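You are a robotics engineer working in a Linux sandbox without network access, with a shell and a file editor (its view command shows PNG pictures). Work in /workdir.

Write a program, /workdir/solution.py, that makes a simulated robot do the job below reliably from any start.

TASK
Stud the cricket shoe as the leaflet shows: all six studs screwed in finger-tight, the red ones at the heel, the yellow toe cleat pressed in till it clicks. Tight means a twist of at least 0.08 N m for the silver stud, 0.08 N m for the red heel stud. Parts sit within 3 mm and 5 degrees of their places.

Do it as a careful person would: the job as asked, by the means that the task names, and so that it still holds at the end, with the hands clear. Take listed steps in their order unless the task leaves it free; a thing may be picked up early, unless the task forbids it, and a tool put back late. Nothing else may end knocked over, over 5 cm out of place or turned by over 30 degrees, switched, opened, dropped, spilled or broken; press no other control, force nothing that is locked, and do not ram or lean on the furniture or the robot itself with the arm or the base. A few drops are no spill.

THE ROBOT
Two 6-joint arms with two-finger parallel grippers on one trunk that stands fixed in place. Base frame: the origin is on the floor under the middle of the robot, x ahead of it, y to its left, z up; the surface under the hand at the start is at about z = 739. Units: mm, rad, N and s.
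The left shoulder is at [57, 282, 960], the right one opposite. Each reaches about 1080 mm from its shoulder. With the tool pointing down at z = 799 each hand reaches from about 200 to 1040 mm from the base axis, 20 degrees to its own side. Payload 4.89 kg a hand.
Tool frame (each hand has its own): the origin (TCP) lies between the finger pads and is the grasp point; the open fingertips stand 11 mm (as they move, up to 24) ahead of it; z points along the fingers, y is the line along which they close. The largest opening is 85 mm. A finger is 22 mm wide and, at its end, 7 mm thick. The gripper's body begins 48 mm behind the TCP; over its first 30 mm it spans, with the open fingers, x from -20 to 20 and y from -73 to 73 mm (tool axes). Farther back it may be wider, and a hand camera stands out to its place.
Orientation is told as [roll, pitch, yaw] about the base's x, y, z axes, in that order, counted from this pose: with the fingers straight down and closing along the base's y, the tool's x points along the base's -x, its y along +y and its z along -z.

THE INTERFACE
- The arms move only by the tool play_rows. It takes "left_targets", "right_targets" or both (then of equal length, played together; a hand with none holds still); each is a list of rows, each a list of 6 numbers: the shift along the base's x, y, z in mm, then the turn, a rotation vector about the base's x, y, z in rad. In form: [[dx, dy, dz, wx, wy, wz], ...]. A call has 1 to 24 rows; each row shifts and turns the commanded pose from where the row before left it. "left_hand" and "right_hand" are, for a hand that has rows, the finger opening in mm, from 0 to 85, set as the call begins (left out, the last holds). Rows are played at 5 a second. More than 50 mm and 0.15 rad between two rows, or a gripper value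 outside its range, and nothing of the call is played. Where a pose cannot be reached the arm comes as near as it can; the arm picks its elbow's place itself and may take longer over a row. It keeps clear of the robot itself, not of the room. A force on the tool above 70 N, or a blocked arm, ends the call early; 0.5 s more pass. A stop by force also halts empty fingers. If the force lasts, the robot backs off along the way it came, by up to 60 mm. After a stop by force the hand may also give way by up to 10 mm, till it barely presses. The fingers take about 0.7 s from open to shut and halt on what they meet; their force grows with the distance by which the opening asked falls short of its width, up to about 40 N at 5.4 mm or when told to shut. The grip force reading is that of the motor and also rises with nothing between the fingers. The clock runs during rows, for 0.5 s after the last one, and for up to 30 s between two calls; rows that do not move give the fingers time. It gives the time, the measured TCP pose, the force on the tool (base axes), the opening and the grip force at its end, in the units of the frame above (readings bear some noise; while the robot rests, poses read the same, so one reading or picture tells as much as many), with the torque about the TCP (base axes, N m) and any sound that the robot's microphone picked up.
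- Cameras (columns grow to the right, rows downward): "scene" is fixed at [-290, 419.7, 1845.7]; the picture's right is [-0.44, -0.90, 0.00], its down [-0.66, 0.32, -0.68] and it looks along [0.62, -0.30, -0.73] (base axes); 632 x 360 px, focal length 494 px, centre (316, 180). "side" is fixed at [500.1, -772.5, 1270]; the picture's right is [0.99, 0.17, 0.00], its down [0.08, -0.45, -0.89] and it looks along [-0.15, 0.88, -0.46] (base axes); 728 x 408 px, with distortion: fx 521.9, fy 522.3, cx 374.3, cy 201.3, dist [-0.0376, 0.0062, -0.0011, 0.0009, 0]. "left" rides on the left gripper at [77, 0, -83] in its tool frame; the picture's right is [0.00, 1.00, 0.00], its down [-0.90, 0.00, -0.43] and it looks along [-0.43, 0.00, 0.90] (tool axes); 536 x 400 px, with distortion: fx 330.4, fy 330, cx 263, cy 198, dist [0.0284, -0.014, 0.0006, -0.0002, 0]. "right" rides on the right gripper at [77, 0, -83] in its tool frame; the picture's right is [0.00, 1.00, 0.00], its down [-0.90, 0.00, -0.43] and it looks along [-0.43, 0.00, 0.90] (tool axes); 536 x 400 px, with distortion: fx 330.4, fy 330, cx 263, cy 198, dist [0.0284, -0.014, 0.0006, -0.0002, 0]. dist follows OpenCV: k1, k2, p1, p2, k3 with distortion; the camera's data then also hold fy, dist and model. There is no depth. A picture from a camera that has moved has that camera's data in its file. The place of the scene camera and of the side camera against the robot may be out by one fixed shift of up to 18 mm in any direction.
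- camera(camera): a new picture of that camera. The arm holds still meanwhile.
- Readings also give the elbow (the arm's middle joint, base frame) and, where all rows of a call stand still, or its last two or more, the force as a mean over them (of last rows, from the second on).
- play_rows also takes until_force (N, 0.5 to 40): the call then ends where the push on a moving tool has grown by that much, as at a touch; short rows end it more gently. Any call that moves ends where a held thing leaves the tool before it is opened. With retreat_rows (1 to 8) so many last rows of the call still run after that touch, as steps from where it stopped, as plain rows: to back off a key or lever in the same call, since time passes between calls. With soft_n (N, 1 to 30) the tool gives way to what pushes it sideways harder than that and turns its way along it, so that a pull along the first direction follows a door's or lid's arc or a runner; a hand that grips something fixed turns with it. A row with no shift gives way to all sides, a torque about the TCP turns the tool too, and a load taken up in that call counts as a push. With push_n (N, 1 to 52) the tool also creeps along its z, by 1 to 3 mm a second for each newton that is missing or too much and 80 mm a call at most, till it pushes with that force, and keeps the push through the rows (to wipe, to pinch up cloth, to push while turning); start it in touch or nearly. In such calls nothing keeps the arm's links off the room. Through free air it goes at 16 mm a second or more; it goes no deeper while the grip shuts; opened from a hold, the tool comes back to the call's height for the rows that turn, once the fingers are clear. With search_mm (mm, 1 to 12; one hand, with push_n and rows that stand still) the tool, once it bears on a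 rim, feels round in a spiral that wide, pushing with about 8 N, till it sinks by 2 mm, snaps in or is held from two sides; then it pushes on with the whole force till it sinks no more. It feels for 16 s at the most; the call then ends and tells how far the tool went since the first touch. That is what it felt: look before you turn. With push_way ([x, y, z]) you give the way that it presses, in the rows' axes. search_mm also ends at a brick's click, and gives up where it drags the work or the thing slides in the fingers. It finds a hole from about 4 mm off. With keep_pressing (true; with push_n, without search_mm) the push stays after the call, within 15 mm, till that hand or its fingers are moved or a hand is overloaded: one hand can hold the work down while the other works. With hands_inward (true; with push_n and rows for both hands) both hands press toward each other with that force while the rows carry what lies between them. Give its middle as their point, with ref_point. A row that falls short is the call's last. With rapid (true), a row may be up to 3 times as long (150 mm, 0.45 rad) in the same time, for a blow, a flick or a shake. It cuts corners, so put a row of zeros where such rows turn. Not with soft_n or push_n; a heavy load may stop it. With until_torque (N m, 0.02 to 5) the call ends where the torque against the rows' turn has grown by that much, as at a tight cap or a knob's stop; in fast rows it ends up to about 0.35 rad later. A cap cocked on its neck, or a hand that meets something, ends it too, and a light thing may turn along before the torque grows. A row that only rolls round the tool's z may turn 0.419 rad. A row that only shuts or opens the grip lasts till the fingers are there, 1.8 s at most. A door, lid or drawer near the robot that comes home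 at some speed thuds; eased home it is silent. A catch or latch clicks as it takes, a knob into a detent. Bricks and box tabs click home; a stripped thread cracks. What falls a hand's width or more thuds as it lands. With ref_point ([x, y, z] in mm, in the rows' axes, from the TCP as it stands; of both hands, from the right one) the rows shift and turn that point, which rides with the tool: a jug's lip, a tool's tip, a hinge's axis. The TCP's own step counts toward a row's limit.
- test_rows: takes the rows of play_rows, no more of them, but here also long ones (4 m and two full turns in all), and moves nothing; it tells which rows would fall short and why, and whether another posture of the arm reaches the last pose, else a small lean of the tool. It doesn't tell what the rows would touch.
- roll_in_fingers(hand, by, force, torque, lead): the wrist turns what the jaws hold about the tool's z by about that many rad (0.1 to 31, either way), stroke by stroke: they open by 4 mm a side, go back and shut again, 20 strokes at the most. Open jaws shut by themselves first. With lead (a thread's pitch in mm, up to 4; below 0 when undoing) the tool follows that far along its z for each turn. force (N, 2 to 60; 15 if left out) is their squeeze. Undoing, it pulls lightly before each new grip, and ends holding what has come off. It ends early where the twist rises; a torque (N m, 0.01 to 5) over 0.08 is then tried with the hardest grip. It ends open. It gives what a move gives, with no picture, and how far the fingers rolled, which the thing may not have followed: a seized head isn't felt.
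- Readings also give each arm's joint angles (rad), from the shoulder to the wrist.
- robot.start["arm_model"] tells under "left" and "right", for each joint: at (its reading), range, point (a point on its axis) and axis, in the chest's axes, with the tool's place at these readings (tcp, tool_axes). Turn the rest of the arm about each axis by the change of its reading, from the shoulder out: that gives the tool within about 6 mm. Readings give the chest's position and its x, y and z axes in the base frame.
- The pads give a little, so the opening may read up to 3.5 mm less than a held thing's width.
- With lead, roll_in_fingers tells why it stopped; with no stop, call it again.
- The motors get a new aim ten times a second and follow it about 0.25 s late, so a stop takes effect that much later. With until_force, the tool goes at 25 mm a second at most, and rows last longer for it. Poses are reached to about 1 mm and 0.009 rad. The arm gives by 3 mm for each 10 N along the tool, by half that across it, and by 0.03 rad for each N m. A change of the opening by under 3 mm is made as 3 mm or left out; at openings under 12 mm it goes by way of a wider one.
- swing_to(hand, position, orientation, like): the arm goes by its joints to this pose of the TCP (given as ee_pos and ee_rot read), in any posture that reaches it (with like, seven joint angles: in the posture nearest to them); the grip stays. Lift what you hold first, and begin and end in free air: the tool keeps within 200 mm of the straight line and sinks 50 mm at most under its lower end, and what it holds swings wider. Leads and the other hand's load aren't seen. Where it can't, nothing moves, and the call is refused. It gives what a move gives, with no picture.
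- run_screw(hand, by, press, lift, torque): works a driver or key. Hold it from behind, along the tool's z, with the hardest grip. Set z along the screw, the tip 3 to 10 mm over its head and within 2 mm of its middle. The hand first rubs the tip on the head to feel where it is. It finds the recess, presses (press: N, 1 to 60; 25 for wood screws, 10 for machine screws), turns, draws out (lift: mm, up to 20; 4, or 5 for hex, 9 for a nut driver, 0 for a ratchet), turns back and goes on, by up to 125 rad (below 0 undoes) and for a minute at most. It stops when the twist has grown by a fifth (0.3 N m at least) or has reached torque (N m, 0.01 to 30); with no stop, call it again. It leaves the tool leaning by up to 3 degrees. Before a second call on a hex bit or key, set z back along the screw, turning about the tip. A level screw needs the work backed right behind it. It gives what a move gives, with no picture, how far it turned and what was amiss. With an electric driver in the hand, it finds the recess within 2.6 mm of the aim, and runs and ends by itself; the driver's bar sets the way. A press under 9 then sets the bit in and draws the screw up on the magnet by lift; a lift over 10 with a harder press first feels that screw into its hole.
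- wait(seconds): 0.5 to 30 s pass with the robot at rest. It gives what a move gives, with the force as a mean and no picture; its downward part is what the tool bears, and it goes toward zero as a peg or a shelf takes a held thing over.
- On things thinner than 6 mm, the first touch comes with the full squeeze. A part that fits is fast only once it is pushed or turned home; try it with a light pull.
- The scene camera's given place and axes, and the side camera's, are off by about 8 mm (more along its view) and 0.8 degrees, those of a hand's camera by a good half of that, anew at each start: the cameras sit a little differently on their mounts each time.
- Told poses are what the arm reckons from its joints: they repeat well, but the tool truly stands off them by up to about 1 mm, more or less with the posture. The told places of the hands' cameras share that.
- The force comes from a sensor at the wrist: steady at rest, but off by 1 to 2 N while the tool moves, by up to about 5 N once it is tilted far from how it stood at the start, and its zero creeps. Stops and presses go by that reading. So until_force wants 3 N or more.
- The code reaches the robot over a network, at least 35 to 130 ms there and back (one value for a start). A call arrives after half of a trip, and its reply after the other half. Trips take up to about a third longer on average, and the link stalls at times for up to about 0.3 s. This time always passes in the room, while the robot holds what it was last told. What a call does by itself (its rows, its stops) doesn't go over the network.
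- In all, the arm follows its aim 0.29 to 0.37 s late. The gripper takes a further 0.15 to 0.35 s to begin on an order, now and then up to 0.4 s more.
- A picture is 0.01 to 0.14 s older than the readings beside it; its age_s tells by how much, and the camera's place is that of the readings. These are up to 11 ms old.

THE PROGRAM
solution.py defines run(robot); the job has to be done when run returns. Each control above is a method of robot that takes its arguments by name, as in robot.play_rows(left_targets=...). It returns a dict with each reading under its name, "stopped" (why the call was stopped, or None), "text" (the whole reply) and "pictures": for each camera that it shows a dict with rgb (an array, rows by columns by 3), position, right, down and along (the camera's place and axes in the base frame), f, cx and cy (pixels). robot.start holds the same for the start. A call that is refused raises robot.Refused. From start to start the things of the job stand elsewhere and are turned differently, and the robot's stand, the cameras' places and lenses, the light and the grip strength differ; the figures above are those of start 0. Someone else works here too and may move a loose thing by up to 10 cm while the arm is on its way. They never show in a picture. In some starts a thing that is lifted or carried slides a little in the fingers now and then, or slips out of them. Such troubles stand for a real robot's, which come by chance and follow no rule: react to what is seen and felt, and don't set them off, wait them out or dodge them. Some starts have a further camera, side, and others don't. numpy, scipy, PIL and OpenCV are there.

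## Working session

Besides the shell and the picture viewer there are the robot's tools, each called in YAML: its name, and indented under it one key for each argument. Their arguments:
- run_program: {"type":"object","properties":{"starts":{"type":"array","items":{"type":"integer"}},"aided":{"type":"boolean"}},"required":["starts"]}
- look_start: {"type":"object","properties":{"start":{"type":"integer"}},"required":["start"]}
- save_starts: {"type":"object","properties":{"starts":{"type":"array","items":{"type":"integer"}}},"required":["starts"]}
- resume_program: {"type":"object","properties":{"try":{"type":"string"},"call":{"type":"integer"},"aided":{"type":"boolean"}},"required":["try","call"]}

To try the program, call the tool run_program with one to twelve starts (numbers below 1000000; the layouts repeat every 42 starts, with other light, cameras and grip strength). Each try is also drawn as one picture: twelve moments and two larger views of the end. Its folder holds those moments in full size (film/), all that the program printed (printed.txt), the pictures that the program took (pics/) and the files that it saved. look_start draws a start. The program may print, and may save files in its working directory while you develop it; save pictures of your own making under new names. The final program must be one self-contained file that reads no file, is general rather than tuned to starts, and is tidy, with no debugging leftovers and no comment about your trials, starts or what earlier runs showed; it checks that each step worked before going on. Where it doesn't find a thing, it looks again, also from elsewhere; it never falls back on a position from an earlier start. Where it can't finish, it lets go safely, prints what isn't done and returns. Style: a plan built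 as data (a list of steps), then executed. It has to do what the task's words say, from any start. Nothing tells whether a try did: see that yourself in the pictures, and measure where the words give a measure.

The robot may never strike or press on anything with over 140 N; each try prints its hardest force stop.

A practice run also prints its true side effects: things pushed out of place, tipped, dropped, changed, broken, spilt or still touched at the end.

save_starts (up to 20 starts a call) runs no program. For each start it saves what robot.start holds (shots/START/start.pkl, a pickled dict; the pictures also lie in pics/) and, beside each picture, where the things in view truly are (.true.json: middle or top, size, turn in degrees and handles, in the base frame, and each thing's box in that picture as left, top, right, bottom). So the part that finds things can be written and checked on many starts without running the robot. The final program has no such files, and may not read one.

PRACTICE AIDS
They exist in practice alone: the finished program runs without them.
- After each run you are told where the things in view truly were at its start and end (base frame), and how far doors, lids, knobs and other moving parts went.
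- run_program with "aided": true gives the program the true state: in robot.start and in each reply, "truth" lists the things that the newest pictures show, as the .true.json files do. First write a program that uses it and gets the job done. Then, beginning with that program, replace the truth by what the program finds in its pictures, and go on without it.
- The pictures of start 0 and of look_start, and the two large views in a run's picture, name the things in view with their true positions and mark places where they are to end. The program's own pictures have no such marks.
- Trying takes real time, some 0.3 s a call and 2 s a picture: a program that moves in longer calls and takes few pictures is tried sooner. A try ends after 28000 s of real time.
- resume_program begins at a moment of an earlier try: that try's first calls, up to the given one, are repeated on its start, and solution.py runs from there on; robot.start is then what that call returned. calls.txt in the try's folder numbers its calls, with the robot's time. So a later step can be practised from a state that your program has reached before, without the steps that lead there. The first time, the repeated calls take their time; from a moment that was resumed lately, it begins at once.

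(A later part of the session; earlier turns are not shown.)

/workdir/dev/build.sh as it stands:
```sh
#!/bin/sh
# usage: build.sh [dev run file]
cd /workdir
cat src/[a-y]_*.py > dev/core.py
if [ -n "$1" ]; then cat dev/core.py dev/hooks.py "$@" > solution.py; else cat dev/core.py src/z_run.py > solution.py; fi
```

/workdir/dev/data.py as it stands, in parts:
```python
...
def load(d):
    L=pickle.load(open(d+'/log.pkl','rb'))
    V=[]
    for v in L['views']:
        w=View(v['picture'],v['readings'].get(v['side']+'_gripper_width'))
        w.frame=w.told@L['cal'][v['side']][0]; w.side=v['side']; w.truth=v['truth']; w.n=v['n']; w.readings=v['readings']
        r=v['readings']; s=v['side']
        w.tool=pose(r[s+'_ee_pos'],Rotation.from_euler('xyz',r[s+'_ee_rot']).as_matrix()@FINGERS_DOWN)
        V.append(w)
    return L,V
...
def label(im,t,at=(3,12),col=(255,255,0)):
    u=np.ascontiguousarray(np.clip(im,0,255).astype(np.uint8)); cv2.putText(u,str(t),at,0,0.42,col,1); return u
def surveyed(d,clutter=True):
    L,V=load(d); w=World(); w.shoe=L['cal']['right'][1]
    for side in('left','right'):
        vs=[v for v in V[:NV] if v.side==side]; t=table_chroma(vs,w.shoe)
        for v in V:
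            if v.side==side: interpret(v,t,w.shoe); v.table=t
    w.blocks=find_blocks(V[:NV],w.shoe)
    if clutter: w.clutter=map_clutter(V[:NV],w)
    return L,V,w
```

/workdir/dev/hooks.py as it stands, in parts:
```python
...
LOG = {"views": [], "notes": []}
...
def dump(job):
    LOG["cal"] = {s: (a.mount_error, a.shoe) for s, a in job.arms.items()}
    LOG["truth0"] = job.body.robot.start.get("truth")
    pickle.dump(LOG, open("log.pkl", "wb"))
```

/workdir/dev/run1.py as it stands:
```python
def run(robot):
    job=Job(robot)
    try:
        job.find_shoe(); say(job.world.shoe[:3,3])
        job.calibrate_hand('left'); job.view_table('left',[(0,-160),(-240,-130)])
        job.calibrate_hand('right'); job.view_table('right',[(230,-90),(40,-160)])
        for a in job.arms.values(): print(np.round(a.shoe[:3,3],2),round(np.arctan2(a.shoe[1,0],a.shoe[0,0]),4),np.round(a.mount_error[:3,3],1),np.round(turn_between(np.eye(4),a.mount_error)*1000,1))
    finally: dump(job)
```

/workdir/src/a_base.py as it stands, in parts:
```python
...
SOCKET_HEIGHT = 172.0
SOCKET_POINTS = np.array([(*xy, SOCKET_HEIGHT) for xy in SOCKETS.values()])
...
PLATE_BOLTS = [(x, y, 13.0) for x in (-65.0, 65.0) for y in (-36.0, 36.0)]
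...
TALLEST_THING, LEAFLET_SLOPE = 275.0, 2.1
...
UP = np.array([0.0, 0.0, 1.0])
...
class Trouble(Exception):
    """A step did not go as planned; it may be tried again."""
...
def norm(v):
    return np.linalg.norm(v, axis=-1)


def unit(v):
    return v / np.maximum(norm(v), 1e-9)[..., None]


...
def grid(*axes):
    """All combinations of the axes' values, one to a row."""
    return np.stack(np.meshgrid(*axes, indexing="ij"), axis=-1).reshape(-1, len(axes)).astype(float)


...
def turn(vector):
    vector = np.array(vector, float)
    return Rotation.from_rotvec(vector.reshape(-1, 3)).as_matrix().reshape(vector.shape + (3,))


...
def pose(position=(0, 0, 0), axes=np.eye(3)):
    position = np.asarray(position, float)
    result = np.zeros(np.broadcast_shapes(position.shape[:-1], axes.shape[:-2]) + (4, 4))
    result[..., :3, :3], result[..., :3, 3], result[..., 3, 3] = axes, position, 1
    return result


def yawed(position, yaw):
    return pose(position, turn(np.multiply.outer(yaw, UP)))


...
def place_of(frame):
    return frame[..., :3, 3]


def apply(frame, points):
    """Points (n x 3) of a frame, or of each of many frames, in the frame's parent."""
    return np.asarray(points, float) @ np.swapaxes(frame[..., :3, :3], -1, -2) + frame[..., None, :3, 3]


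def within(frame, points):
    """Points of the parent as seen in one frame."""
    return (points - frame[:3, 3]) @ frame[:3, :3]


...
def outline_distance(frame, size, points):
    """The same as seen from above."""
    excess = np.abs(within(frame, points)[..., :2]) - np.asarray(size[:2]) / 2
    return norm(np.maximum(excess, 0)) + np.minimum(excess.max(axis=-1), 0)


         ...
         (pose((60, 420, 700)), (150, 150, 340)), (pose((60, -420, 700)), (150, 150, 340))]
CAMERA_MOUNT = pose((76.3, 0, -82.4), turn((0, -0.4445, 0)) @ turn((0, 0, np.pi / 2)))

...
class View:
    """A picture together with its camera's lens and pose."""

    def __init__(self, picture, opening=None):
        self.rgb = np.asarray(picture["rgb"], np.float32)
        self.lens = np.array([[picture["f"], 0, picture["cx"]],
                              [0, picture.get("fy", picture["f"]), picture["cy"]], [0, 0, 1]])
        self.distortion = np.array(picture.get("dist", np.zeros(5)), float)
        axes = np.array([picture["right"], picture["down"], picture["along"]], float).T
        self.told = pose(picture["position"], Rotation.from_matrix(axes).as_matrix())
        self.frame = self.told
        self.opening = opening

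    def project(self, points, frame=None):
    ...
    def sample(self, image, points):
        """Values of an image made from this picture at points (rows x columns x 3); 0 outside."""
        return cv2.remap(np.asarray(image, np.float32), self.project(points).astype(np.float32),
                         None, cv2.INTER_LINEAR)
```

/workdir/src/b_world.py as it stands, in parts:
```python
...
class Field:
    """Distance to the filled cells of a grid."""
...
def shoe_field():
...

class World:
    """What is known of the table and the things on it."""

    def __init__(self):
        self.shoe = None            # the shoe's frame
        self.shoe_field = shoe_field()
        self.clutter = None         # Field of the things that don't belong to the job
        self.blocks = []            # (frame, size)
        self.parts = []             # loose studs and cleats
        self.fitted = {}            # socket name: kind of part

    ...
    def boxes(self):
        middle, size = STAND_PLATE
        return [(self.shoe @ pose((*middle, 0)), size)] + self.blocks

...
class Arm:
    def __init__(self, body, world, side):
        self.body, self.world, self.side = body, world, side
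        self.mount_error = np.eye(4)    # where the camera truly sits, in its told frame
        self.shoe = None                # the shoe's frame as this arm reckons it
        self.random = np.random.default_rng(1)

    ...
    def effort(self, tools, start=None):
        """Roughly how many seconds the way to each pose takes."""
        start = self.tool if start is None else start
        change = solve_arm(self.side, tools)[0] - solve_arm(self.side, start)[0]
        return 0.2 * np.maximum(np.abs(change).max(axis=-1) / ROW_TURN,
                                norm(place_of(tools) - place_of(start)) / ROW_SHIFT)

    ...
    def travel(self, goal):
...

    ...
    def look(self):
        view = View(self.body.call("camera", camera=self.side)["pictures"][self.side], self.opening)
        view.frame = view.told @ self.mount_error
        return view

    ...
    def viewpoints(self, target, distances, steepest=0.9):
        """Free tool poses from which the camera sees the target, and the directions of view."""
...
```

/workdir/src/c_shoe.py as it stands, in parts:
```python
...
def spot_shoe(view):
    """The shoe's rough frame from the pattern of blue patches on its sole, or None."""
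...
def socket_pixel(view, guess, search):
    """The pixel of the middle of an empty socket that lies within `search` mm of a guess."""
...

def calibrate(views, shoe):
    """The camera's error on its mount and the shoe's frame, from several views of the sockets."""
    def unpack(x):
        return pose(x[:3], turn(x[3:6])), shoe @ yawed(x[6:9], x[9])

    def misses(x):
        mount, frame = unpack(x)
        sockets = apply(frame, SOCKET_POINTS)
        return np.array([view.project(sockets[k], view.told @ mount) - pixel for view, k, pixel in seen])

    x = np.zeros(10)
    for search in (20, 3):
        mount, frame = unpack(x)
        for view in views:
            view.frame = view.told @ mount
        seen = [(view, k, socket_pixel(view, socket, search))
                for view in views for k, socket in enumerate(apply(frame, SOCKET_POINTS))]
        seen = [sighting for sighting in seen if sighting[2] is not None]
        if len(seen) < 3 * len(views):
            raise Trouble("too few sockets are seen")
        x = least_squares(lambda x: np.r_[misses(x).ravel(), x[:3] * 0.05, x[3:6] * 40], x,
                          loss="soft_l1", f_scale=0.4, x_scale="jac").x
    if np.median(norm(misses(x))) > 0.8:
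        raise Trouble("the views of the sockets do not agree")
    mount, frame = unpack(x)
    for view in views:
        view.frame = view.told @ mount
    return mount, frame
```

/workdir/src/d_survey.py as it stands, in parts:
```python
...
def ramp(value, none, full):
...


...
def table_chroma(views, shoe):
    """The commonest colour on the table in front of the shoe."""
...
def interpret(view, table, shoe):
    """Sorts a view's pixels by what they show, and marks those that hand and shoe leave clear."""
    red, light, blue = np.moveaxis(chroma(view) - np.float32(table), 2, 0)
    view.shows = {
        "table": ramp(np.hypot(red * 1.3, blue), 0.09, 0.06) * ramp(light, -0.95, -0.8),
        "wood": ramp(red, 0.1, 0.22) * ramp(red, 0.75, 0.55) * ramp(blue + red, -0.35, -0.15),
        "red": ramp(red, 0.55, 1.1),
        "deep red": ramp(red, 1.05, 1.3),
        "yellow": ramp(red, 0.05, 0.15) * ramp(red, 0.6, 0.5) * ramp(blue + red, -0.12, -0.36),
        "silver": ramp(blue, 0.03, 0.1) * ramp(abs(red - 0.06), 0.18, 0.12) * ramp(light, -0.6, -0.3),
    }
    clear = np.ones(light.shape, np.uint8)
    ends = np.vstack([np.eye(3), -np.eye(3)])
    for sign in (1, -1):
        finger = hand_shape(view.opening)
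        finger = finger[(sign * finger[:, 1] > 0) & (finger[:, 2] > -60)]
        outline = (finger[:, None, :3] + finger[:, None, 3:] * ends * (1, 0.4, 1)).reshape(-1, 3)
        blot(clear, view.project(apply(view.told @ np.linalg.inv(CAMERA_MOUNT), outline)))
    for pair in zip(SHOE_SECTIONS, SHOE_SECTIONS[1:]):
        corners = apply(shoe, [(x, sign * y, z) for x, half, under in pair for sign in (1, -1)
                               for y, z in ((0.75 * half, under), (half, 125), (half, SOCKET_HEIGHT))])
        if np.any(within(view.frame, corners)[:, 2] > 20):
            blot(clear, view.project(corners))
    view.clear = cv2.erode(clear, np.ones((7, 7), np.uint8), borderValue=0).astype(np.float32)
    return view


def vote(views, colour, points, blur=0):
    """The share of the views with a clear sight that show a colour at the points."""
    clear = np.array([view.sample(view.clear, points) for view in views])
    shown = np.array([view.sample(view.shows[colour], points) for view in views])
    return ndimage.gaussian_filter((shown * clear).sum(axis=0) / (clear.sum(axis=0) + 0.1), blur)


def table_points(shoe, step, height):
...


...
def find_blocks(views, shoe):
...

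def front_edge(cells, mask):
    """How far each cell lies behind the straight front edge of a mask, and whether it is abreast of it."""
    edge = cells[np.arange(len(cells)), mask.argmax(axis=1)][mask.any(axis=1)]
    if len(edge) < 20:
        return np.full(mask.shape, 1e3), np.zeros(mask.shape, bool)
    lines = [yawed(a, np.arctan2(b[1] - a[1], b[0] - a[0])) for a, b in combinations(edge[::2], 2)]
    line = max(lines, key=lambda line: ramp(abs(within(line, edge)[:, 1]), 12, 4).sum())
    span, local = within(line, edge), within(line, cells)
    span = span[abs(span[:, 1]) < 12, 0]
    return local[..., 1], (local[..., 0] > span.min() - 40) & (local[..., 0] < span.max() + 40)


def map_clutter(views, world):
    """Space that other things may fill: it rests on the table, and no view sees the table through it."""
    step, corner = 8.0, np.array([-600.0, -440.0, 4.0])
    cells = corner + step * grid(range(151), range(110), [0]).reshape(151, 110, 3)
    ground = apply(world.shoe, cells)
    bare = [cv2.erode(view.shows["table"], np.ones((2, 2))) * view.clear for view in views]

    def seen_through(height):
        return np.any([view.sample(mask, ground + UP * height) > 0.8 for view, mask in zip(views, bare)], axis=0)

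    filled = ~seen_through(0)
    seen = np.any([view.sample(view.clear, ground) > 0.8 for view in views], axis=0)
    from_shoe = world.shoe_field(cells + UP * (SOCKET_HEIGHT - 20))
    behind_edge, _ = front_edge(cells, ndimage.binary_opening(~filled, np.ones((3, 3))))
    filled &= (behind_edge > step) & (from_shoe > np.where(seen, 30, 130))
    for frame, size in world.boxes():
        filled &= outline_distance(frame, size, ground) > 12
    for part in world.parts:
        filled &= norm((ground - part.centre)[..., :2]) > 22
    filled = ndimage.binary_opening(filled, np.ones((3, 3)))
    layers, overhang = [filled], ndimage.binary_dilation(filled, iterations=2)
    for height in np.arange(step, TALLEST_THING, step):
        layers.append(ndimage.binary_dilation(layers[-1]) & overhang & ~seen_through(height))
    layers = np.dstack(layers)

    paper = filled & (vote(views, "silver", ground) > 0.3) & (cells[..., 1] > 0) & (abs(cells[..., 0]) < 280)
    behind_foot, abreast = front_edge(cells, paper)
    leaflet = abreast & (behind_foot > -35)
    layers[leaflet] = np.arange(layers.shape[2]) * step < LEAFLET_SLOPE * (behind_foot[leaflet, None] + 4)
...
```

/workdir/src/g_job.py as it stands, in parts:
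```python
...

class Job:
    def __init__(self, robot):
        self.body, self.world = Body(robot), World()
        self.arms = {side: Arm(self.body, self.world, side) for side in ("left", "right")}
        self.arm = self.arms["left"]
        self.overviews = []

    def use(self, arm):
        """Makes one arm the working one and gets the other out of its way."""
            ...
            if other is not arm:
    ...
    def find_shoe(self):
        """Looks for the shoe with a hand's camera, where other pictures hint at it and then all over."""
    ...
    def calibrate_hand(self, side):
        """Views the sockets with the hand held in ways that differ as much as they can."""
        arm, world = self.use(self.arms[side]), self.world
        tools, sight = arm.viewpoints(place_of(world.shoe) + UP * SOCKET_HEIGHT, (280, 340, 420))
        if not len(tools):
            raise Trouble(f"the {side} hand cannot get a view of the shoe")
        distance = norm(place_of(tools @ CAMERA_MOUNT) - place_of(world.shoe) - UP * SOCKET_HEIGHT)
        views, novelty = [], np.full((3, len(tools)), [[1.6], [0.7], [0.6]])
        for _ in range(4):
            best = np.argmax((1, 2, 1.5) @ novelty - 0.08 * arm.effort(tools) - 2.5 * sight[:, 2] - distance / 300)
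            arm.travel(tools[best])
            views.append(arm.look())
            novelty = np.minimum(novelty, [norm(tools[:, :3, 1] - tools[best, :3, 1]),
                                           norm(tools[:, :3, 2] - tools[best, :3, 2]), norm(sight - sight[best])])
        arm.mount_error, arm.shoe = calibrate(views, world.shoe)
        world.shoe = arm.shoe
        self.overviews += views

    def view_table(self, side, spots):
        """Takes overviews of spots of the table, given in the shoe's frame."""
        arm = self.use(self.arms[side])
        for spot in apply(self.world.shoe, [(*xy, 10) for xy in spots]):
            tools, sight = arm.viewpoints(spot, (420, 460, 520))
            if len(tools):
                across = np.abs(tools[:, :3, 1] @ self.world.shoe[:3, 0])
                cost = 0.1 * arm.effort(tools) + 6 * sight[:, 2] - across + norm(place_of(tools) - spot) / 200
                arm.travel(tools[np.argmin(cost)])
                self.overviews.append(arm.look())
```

```bash
cd /workdir && python - <<'E'
s=open('src/c_shoe.py').read()
a=s.index("def calibrate")
s=s[:a]+'''def finger_edge(views, ends):
    """A pixel on an edge of the open fingers, and the direction across that edge."""
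    a, b = views[0].project(apply(views[0].tool, ends))
    across, offsets = unit(b - a)[::-1] * (1, -1), np.linspace(-5, 5, 41)
    pixels = np.float32(np.linspace(a, b, 9)[:, None] + np.outer(offsets, across))
    profile = np.mean([cv2.remap(view.rgb, pixels, None, cv2.INTER_LINEAR) for view in views], axis=(0, 1, 3))
    slope = np.abs(np.gradient(profile))
    return (a + b) / 2 + across * np.average(offsets, weights=np.maximum(slope - 0.4 * slope.max(), 1e-6)), across


def calibrate(views, shoe):
    """The camera's error on its mount and the shoe's frame, from views of the sockets and fingers."""
    def adopt(x):
        mount = pose(x[:3], turn(x[3:6]))
        for view in views:
            view.frame = view.told @ mount
        return mount, shoe @ yawed(x[6:9], x[9])

    def misses(x):
        sockets = apply(adopt(x)[1], SOCKET_POINTS)
        fingers = views[0].project(apply(views[0].tool, FINGER_EDGES.mean(axis=1)))
        return np.r_[np.ravel([view.project(sockets[k]) - pixel for view, k, pixel in seen]),
                     [3 * (expected - pixel) @ across for expected, (pixel, across) in zip(fingers, edges)]]

    x, edges = np.zeros(10), []
    for search in (20, 3, 2):
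        sockets = apply(adopt(x)[1], SOCKET_POINTS)
        seen = [(view, k, socket_pixel(view, socket, search)) for view in views for k, socket in enumerate(sockets)]
        seen = [sighting for sighting in seen if sighting[2] is not None]
        if len(seen) < 3 * len(views):
            raise Trouble("too few sockets are seen")
        x = least_squares(lambda x: np.r_[misses(x), x[:3] * 0.05, x[3:6] * 40], x,
                          loss="soft_l1", f_scale=0.4, x_scale="jac").x
        adopt(x)
        edges = [finger_edge(views, ends) for ends in FINGER_EDGES]
    if np.median(np.abs(misses(x))) > 0.6:
        raise Trouble("the views of the sockets do not agree")
    return adopt(x)
'''
open('src/c_shoe.py','w').write(s)
s=open('src/a_base.py').read()
s=s.replace("CAMERA_MOUNT = pose((76.3, 0, -82.4), turn((0, -0.4445, 0)) @ turn((0, 0, np.pi / 2)))","""CAMERA_MOUNT = pose((77.0, 0, -82.6), turn((0, -0.4445, 0)) @ turn((0, 0, np.pi / 2)))
# Straight edges of the wide open fingers that their camera sees against the background.
FINGER_EDGES = np.array([np.multiply(ends, (1, sign, 1)) for sign in (1, -1) for ends in (
    [(-5, 42.6, 11.35), (5, 42.6, 11.35)], [(-11, 42.6, -14), (-11, 42.6, 2)], [(9.6, 44.2, 9.6), (9.6, 47.8, 9.6)])])""")
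s=s.replace("def __init__(self, picture, opening=None):","def __init__(self, picture, tool=None, opening=None):").replace("self.opening = opening\n","self.tool, self.opening = tool, opening\n")
open('src/a_base.py','w').write(s)
s=open('src/b_world.py').read()
s=s.replace('["pictures"][self.side], self.opening)','["pictures"][self.side], self.tool, self.opening)')
open('src/b_world.py','w').write(s)
s=open('dev/data.py').read()
s=s.replace("w=View(v['picture'],v['readings']","w=View(v['picture'],None,v['readings']")
open('dev/data.py','w').write(s)
E
dev/build.sh dev/run1.py; cat > dev/t_cal.py <<'E'
from data import *
for d in sys.argv[1:]:
    L,V=load(d); o=[]
    z=np.median([t['foot_top_z'][0] for t in L['truth0']])
    for side,vs in (('left',V[1:5]),('right',V[7:11])):
        m,f=calibrate(vs,spot_shoe(V[0]))
        r=[norm(p-v.project(s)) for v in vs for s in apply(f,SOCKET_POINTS) if (p:=socket_pixel(v,s,3)) is not None]
        e=[(vs[0].project(apply(vs[0].tool,E)).mean(0)-p)@a for E in FINGER_EDGES for p,a in [finger_edge(vs,E)]]
        print(d[-7:],side[0],f[:3,3]-(0,0,z),f[:3,3]-L['cal'][side][1][:3,3],np.round(np.median(r),2),np.array(e))
E
python dev/t_cal.py runs/009_*
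```

```text
_start0 l [527.97 -59.28  -0.16] [ 0.02 -0.04 -0.09] 0.39 [ 0.04 -0.04 -0.07  0.12 -0.19 -0.28]
_start0 r [527.76 -60.1   -0.05] [-0.03  0.02  0.26] 0.16 [ 0.03 -0.04 -0.01  0.04 -0.   -0.01]
start11 l [ 526.17 -111.28   -0.75] [0.   0.03 0.09] 0.15 [ 0.12 -0.13 -0.1   0.03 -0.03 -0.05]
start11 r [ 525.64 -111.55   -0.16] [ 0.02 -0.03 -0.16] 0.19 [ 0.03 -0.04 -0.01  0.    0.    0.01]
start13 l [547.58 -36.07   0.75] [ 0.02  0.01 -0.04] 0.17 [-0.08  0.09  0.05  0.02 -0.03 -0.02]
start13 r [546.65 -36.24   0.27] [-0.07  0.01  0.37] 0.2 [-0.02 -0.02 -0.01  0.08 -0.05 -0.06]
start15 l [868.6  -67.28  -0.14] [ 0.07 -0.06 -0.11] 0.11 [ 0.08 -0.09 -0.03 -0.07  0.11  0.07]
start15 r [868.51 -67.39   0.78] [ 0.    0.04 -0.05] 0.15 [-0.01 -0.   -0.01 -0.07  0.05  0.03]
start17 l [868.93 -45.62   0.37] [ 0.02 -0.04 -0.17] 0.1 [ 0.16 -0.12 -0.07  0.01 -0.02 -0.01]
start17 r [868.4  -45.71   0.42] [ 0.01  0.03 -0.08] 0.19 [-0.02  0.02  0.04  0.01 -0.02 -0.02]
start20 l [820.41 -71.7    0.05] [ 0.08 -0.06 -0.42] 0.17 [ 0.    0.03  0.02 -0.08  0.05  0.04]
start20 r [820.23 -72.15  -0.18] [-0.   -0.02 -0.01] 0.17 [ 0.11 -0.13 -0.08  0.04  0.    0.  ]
start25 l [946.2   58.74  -0.04] [ 0.   -0.02 -0.07] 0.1 [ 0.01 -0.02 -0.   -0.14  0.14  0.07]
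start25 r [945.7   58.83  -0.17] [-0.24 -0.13  0.44] 0.23 [-0.01 -0.07 -0.04 -0.04  0.19  0.06]
_start3 l [ 615.29 -114.17    0.1 ] [ 0.01 -0.02  0.03] 0.17 [ 0.05 -0.03 -0.02  0.03 -0.01  0.  ]
_start3 r [ 614.04 -113.29    1.24] [ 0.03  0.01 -0.3 ] 0.23 [ 0.72 -0.75 -0.53 -0.02 -0.   -0.06]
start31 l [825.92 -35.66   0.11] [-0.01  0.04  0.03] 0.19 [-0.03  0.01  0.01 -0.08  0.04  0.02]
start31 r [826.76 -34.97   1.07] [-0.03 -0.15  0.19] 0.34 [-0.06  0.05  0.03  0.02  0.01  0.01]
start35 l [892.39 -79.29   0.98] [-0.05  0.07  0.14] 0.11 [ 0.02 -0.04 -0.02 -0.01  0.05  0.03]
start35 r [892.14 -80.49  -0.07] [-0.05 -0.06  0.21] 0.12 [ 0.13 -0.54 -0.21  0.03  0.02 -0.02]
_start5 l [854.95 -61.26  -0.26] [-0.08  0.03  0.28] 0.13 [ 0.01 -0.05 -0.02 -0.09  0.14  0.09]
_start5 r [854.83 -61.52   0.22] [ 0.  0. -0.] 0.24 [ 0.09 -0.09 -0.04 -0.05  0.07  0.05]
_start7 l [766.84 -96.96  -0.07] [ 0.06 -0.03 -0.32] 0.2 [ 0.13 -0.09 -0.06 -0.03  0.02  0.01]
_start7 r [767.47 -96.76   0.65] [-0.03  0.    0.18] 0.22 [-0.03 -0.01  0.01  0.01  0.03  0.02]
```

```bash
cd /workdir && python - <<'E'
import json,glob
o=[]
for s in range(40):
    T=json.load(open(glob.glob(f'shots/{s}/pics/*scene*.true.json')[0]))
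    T=T if isinstance(T,list) else T.get('things',T)
    P=[t for t in T if t['name'].split()[0] in('silver','red','yellow')]
    z=min(t['foot_top_z'][0] for t in P)
    odd=[t['name'][0]+str(t['tilt'])+('^' if t['foot_top_z'][0]>z+3 else '') for t in P if t['tilt']!={'s':0,'r':99,'y':90}[t['name'][0]] or t['foot_top_z'][0]>z+3]
    if odd:o.append(f"{s}:"+','.join(odd))
print(*o)
E
python - <<'E'
s=open('/workdir/src/g_job.py').read()
a=s.index("    def view_table")
s=s[:a]+'''    def view_table(self, side):
        """Takes overviews of a hand's half of the table."""
        arm, views = self.use(self.arms[side]), []
        for spot, eye in apply(self.world.shoe, OVERVIEWS[side]):
            tools, sight = arm.viewpoints(spot, (420, 470, 530))
            if len(tools):
                across = np.abs(tools[:, :3, 1] @ self.world.shoe[:3, 0])
                cost = 0.1 * arm.effort(tools) - across + norm(place_of(tools @ CAMERA_MOUNT) - eye) / 80
                arm.travel(tools[np.argmin(cost)])
                views.append(arm.look())
        return views

    def close_views(self, arm, target, count=2):
        """Close views of a place, from directions that lie well apart."""
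        tools, sight = arm.viewpoints(target, (165, 215, 280, 360), steepest=0.8)
        if not len(tools):
            raise Trouble(f"the {arm.side} hand cannot get a close view")
        cost = norm(place_of(tools @ CAMERA_MOUNT) - target) / 60 + 5 * sight[:, 2]
        views = []
        for _ in range(count):
            best = np.argmin(cost + 0.3 * arm.effort(tools))
            arm.travel(tools[best])
            views.append(interpret(arm.look(), arm.table_colour, arm.shoe))
            cost = cost + 12 * np.maximum(0.5 - norm(sight - sight[best]), 0)
        return views

    def survey(self):
        world = self.world
        for side, arm in self.arms.items():
            views = self.calibrate_hand(side) + self.view_table(side)
            arm.table_colour = table_chroma(views, arm.shoe)
            self.overviews += [interpret(view, arm.table_colour, arm.shoe) for view in views]
        world.blocks = find_blocks(self.overviews, world.shoe)
        world.clutter, world.table_edge = map_clutter(self.overviews, world)
        world.parts = spot_parts(self.overviews, world)
'''
s=s.replace("        self.overviews += views\n","        return views\n")
s=s.replace('''class Job:''','''# Overviews of the table: what to look at and from where, in the shoe's frame.
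OVERVIEWS = {
    "left": [((0, -140, 10), (0, -220, 430)), ((-240, -130, 10), (-240, -150, 430)),
             ((-220, -110, 10), (-520, -110, 410))],
    "right": [((200, -90, 10), (480, -90, 410)), ((230, -90, 10), (230, -110, 430)),
              ((20, -130, 10), (40, -300, 420))],
}


class Job:''')
open('/workdir/src/g_job.py','w').write(s)

s=open('/workdir/src/d_survey.py').read()
a=s.index("def front_edge")
s=s[:a]+'''def front_edge(cells, mask):
    """A frame on the straight front edge of a mask, with y pointing into it, and the edge's span."""
    edge = cells[np.arange(len(cells)), mask.argmax(axis=1)][mask.any(axis=1)]
    lines = [yawed(a, np.arctan2(b[1] - a[1], b[0] - a[0])) for a, b in combinations(edge[::2], 2)]
    line = max(lines, key=lambda line: ramp(abs(within(line, edge)[:, 1]), 12, 4).sum())
    along, off, _ = within(line, edge).T
    return line, (along[abs(off) < 12].min(), along[abs(off) < 12].max())


def map_clutter(views, world):
    """Space that other things may fill, since no view sees the table through it, and the table's edge."""
    step, corner = 8.0, np.array([-600.0, -440.0, 4.0])
    cells = corner + step * grid(range(151), range(110), [0]).reshape(151, 110, 3)
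    ground = apply(world.shoe, cells)
    bare = [cv2.erode(view.shows["table"], np.ones((2, 2))) * view.clear for view in views]

    def seen_through(height):
        return np.any([view.sample(mask, ground + UP * height) > 0.8 for view, mask in zip(views, bare)], axis=0)

    filled = ~seen_through(0)
    seen = np.any([view.sample(view.clear, ground) > 0.8 for view in views], axis=0)
    table_edge, _ = front_edge(ground, ndimage.binary_opening(~filled, np.ones((3, 3))))
    filled &= within(table_edge, ground)[..., 1] > 1.5 * step
    filled &= world.shoe_field(cells + UP * (SOCKET_HEIGHT - 20)) > np.where(seen, 30, 130)
    for frame, size in world.boxes():
        filled &= outline_distance(frame, size, ground) > 12
    for _, part in part_like_spots(views, world, 0.5):
        filled &= norm((ground - part.centre)[..., :2]) > 20
    labels, _ = ndimage.label(ndimage.binary_opening(filled, np.ones((2, 2))))
    filled = (labels > 0) & (np.bincount(labels.ravel())[labels] > 8)
    layers, overhang = [filled], ndimage.binary_dilation(filled, iterations=2)
    for height in np.arange(step, TALLEST_THING, step):
        layers.append(ndimage.binary_dilation(layers[-1]) & overhang & ~seen_through(height))
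    layers = np.dstack(layers)

    paper = filled & (vote(views, "silver", ground) > 0.3) & (cells[..., 1] > 0) & (abs(cells[..., 0]) < 280)
    if paper.any(axis=1).sum() > 30:
        foot, (first, last) = front_edge(ground, paper)
        along, behind, _ = np.moveaxis(within(foot, ground), 2, 0)
        leaflet = (along > first - 40) & (along < last + 40) & (behind > -35)
        layers[leaflet] = np.arange(layers.shape[2]) * step < LEAFLET_SLOPE * (behind[leaflet, None] + 4)
    return Field(corner, step, layers), table_edge


def part_like_spots(views, world, least):
    """Spots of the size and colour of a part, as (score, part), the clearest first."""
    points = table_points(world.shoe, 2.0, 10)
    for frame, size in world.boxes():
        points[..., 2] += (size[2] - 2) * ramp(outline_distance(frame, size, points), 2, -8)
    off_bolts = norm(points[:, :, None] - apply(world.boxes()[0][0], PLATE_BOLTS)).min(axis=2) > 11
    spots = []
    for kind, colour in (("silver", "silver"), ("red", "deep red"), ("yellow", "yellow")):
        share = vote(views, colour, points) * (off_bolts | (kind != "silver"))
        score = ndimage.gaussian_filter(share, 2) - 1.3 * ndimage.gaussian_filter(share, 9)
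        peaks = (score == ndimage.maximum_filter(score, 9)) & (score > least)
        spots += [(value, Part(kind, pose(place))) for value, place in zip(score[peaks], points[peaks])]
    return sorted(spots, key=lambda spot: -spot[0])


def spot_parts(views, world):
    """The parts that the views show on the table, with rough places, the clearest first."""
    return [part for _, part in part_like_spots(views, world, 0.27)
            if within(world.table_edge, part.centre)[1] > 0
            and world.clutter(within(world.shoe, part.centre) * (1, 1, 0)) > 14]
'''
s=s.replace('''def vote(views, colour, points, blur=0):''','''def vote(views, colour, points):''').replace("return ndimage.gaussian_filter((shown * clear).sum(axis=0) / (clear.sum(axis=0) + 0.1), blur)","return (shown * clear).sum(axis=0) / (clear.sum(axis=0) + 0.1)")
s=s.replace("apply(view.told @ np.linalg.inv(CAMERA_MOUNT), outline)","apply(view.tool, outline)")
open('/workdir/src/d_survey.py','w').write(s)

s=open('/workdir/src/b_world.py').read()
s=s.replace('''class World:''','''@dataclass(eq=False)
class Part:
    """A stud or cleat. Its frame lies in its middle, with z toward the head and x across two flats."""
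    kind: str
    frame: np.ndarray

    @property
    def centre(self):
        return place_of(self.frame)

    @property
    def axis(self):
        return self.frame[:3, 2]


class World:''').replace("        self.blocks = [] ","        self.table_edge = None      # a frame on the table's front edge, y pointing inward\n        self.blocks = [] ")
s=s.replace("        self.random = np","        self.table_colour = None        # as this hand's camera sees it\n        self.random = np")
open('/workdir/src/b_world.py','w').write(s)
s=open('/workdir/dev/data.py').read()
s=s.replace("w.clutter=map","w.clutter,w.table_edge=map").replace("NV=13","NV=15")
open('/workdir/dev/data.py','w').write(s)
E
cd /workdir; cat > dev/run1.py <<'E'
def run(robot):
    job=Job(robot); LOG['close']=[]
    try:
        job.find_shoe(); job.survey()
        w=job.world
        print(len(w.parts),'parts',len(w.blocks),'blocks')
        for p in sorted(w.parts,key=lambda p:p.centre[1]):
            side='right' if within(w.shoe,p.centre)[0]>-20 else 'left'
            try:
                n=len(LOG['views']); job.close_views(job.use(job.arms[side]),p.centre,3); LOG['close'].append((p.kind,p.centre,n))
            except Trouble as e: print(e)
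    finally: dump(job)
E
dev/build.sh dev/run1.py; python - <<'E'
import sys; sys.path.insert(0,'dev')
from data import *
for d in sorted(glob.glob('runs/009_*')):
    L,V,w=surveyed(d); P=spot_parts(V,w)
    print(d[-2:],''.join(p.kind[0] for p in P),[within(w.shoe,p.centre) for p in P[7:]],end='; ')
E
```

```text
3:s127 7:s0^,s0^,s0^,s0^,r113,y90^ 8:s0^,s0^,s99,s99,y90^ 9:s99^,s0^,s0^,s0^,y90^ 10:s99,r0^ 12:s0^,s0^,s0^,s0^,y90^ 13:s0^,s0^,s0^,s0^,r37 15:s0^,r0^ 18:s0^,s99,s0^,s0^,y90^ 21:s99 23:s0^,s99,s0^,s0^,y90^ 25:s0^,s0^,s0^,s0^,y90^ 26:s0^,s0^,s99,s0^,y90^ 27:s0^,s99,s99,s0^,y90^ 28:s0^,s0^,s0^,s0^,y90^ 30:s0^,s0^,s0^,s0^,y90^ 31:s0^,s0^,s0^,s0^,y126 32:s99 33:s0^
t0 ssyrsrs []; 11 ysssrsr []; 13 ysrssrs []; 15 sssysrr []; 17 sysssrr []; 20 yrrssss []; 25 sysssrr []; t3 ssyrsrs []; 31 sysssrr []; 35 sssysrr []; t5 ysrsssr []; t7 ssssrry []; 
```

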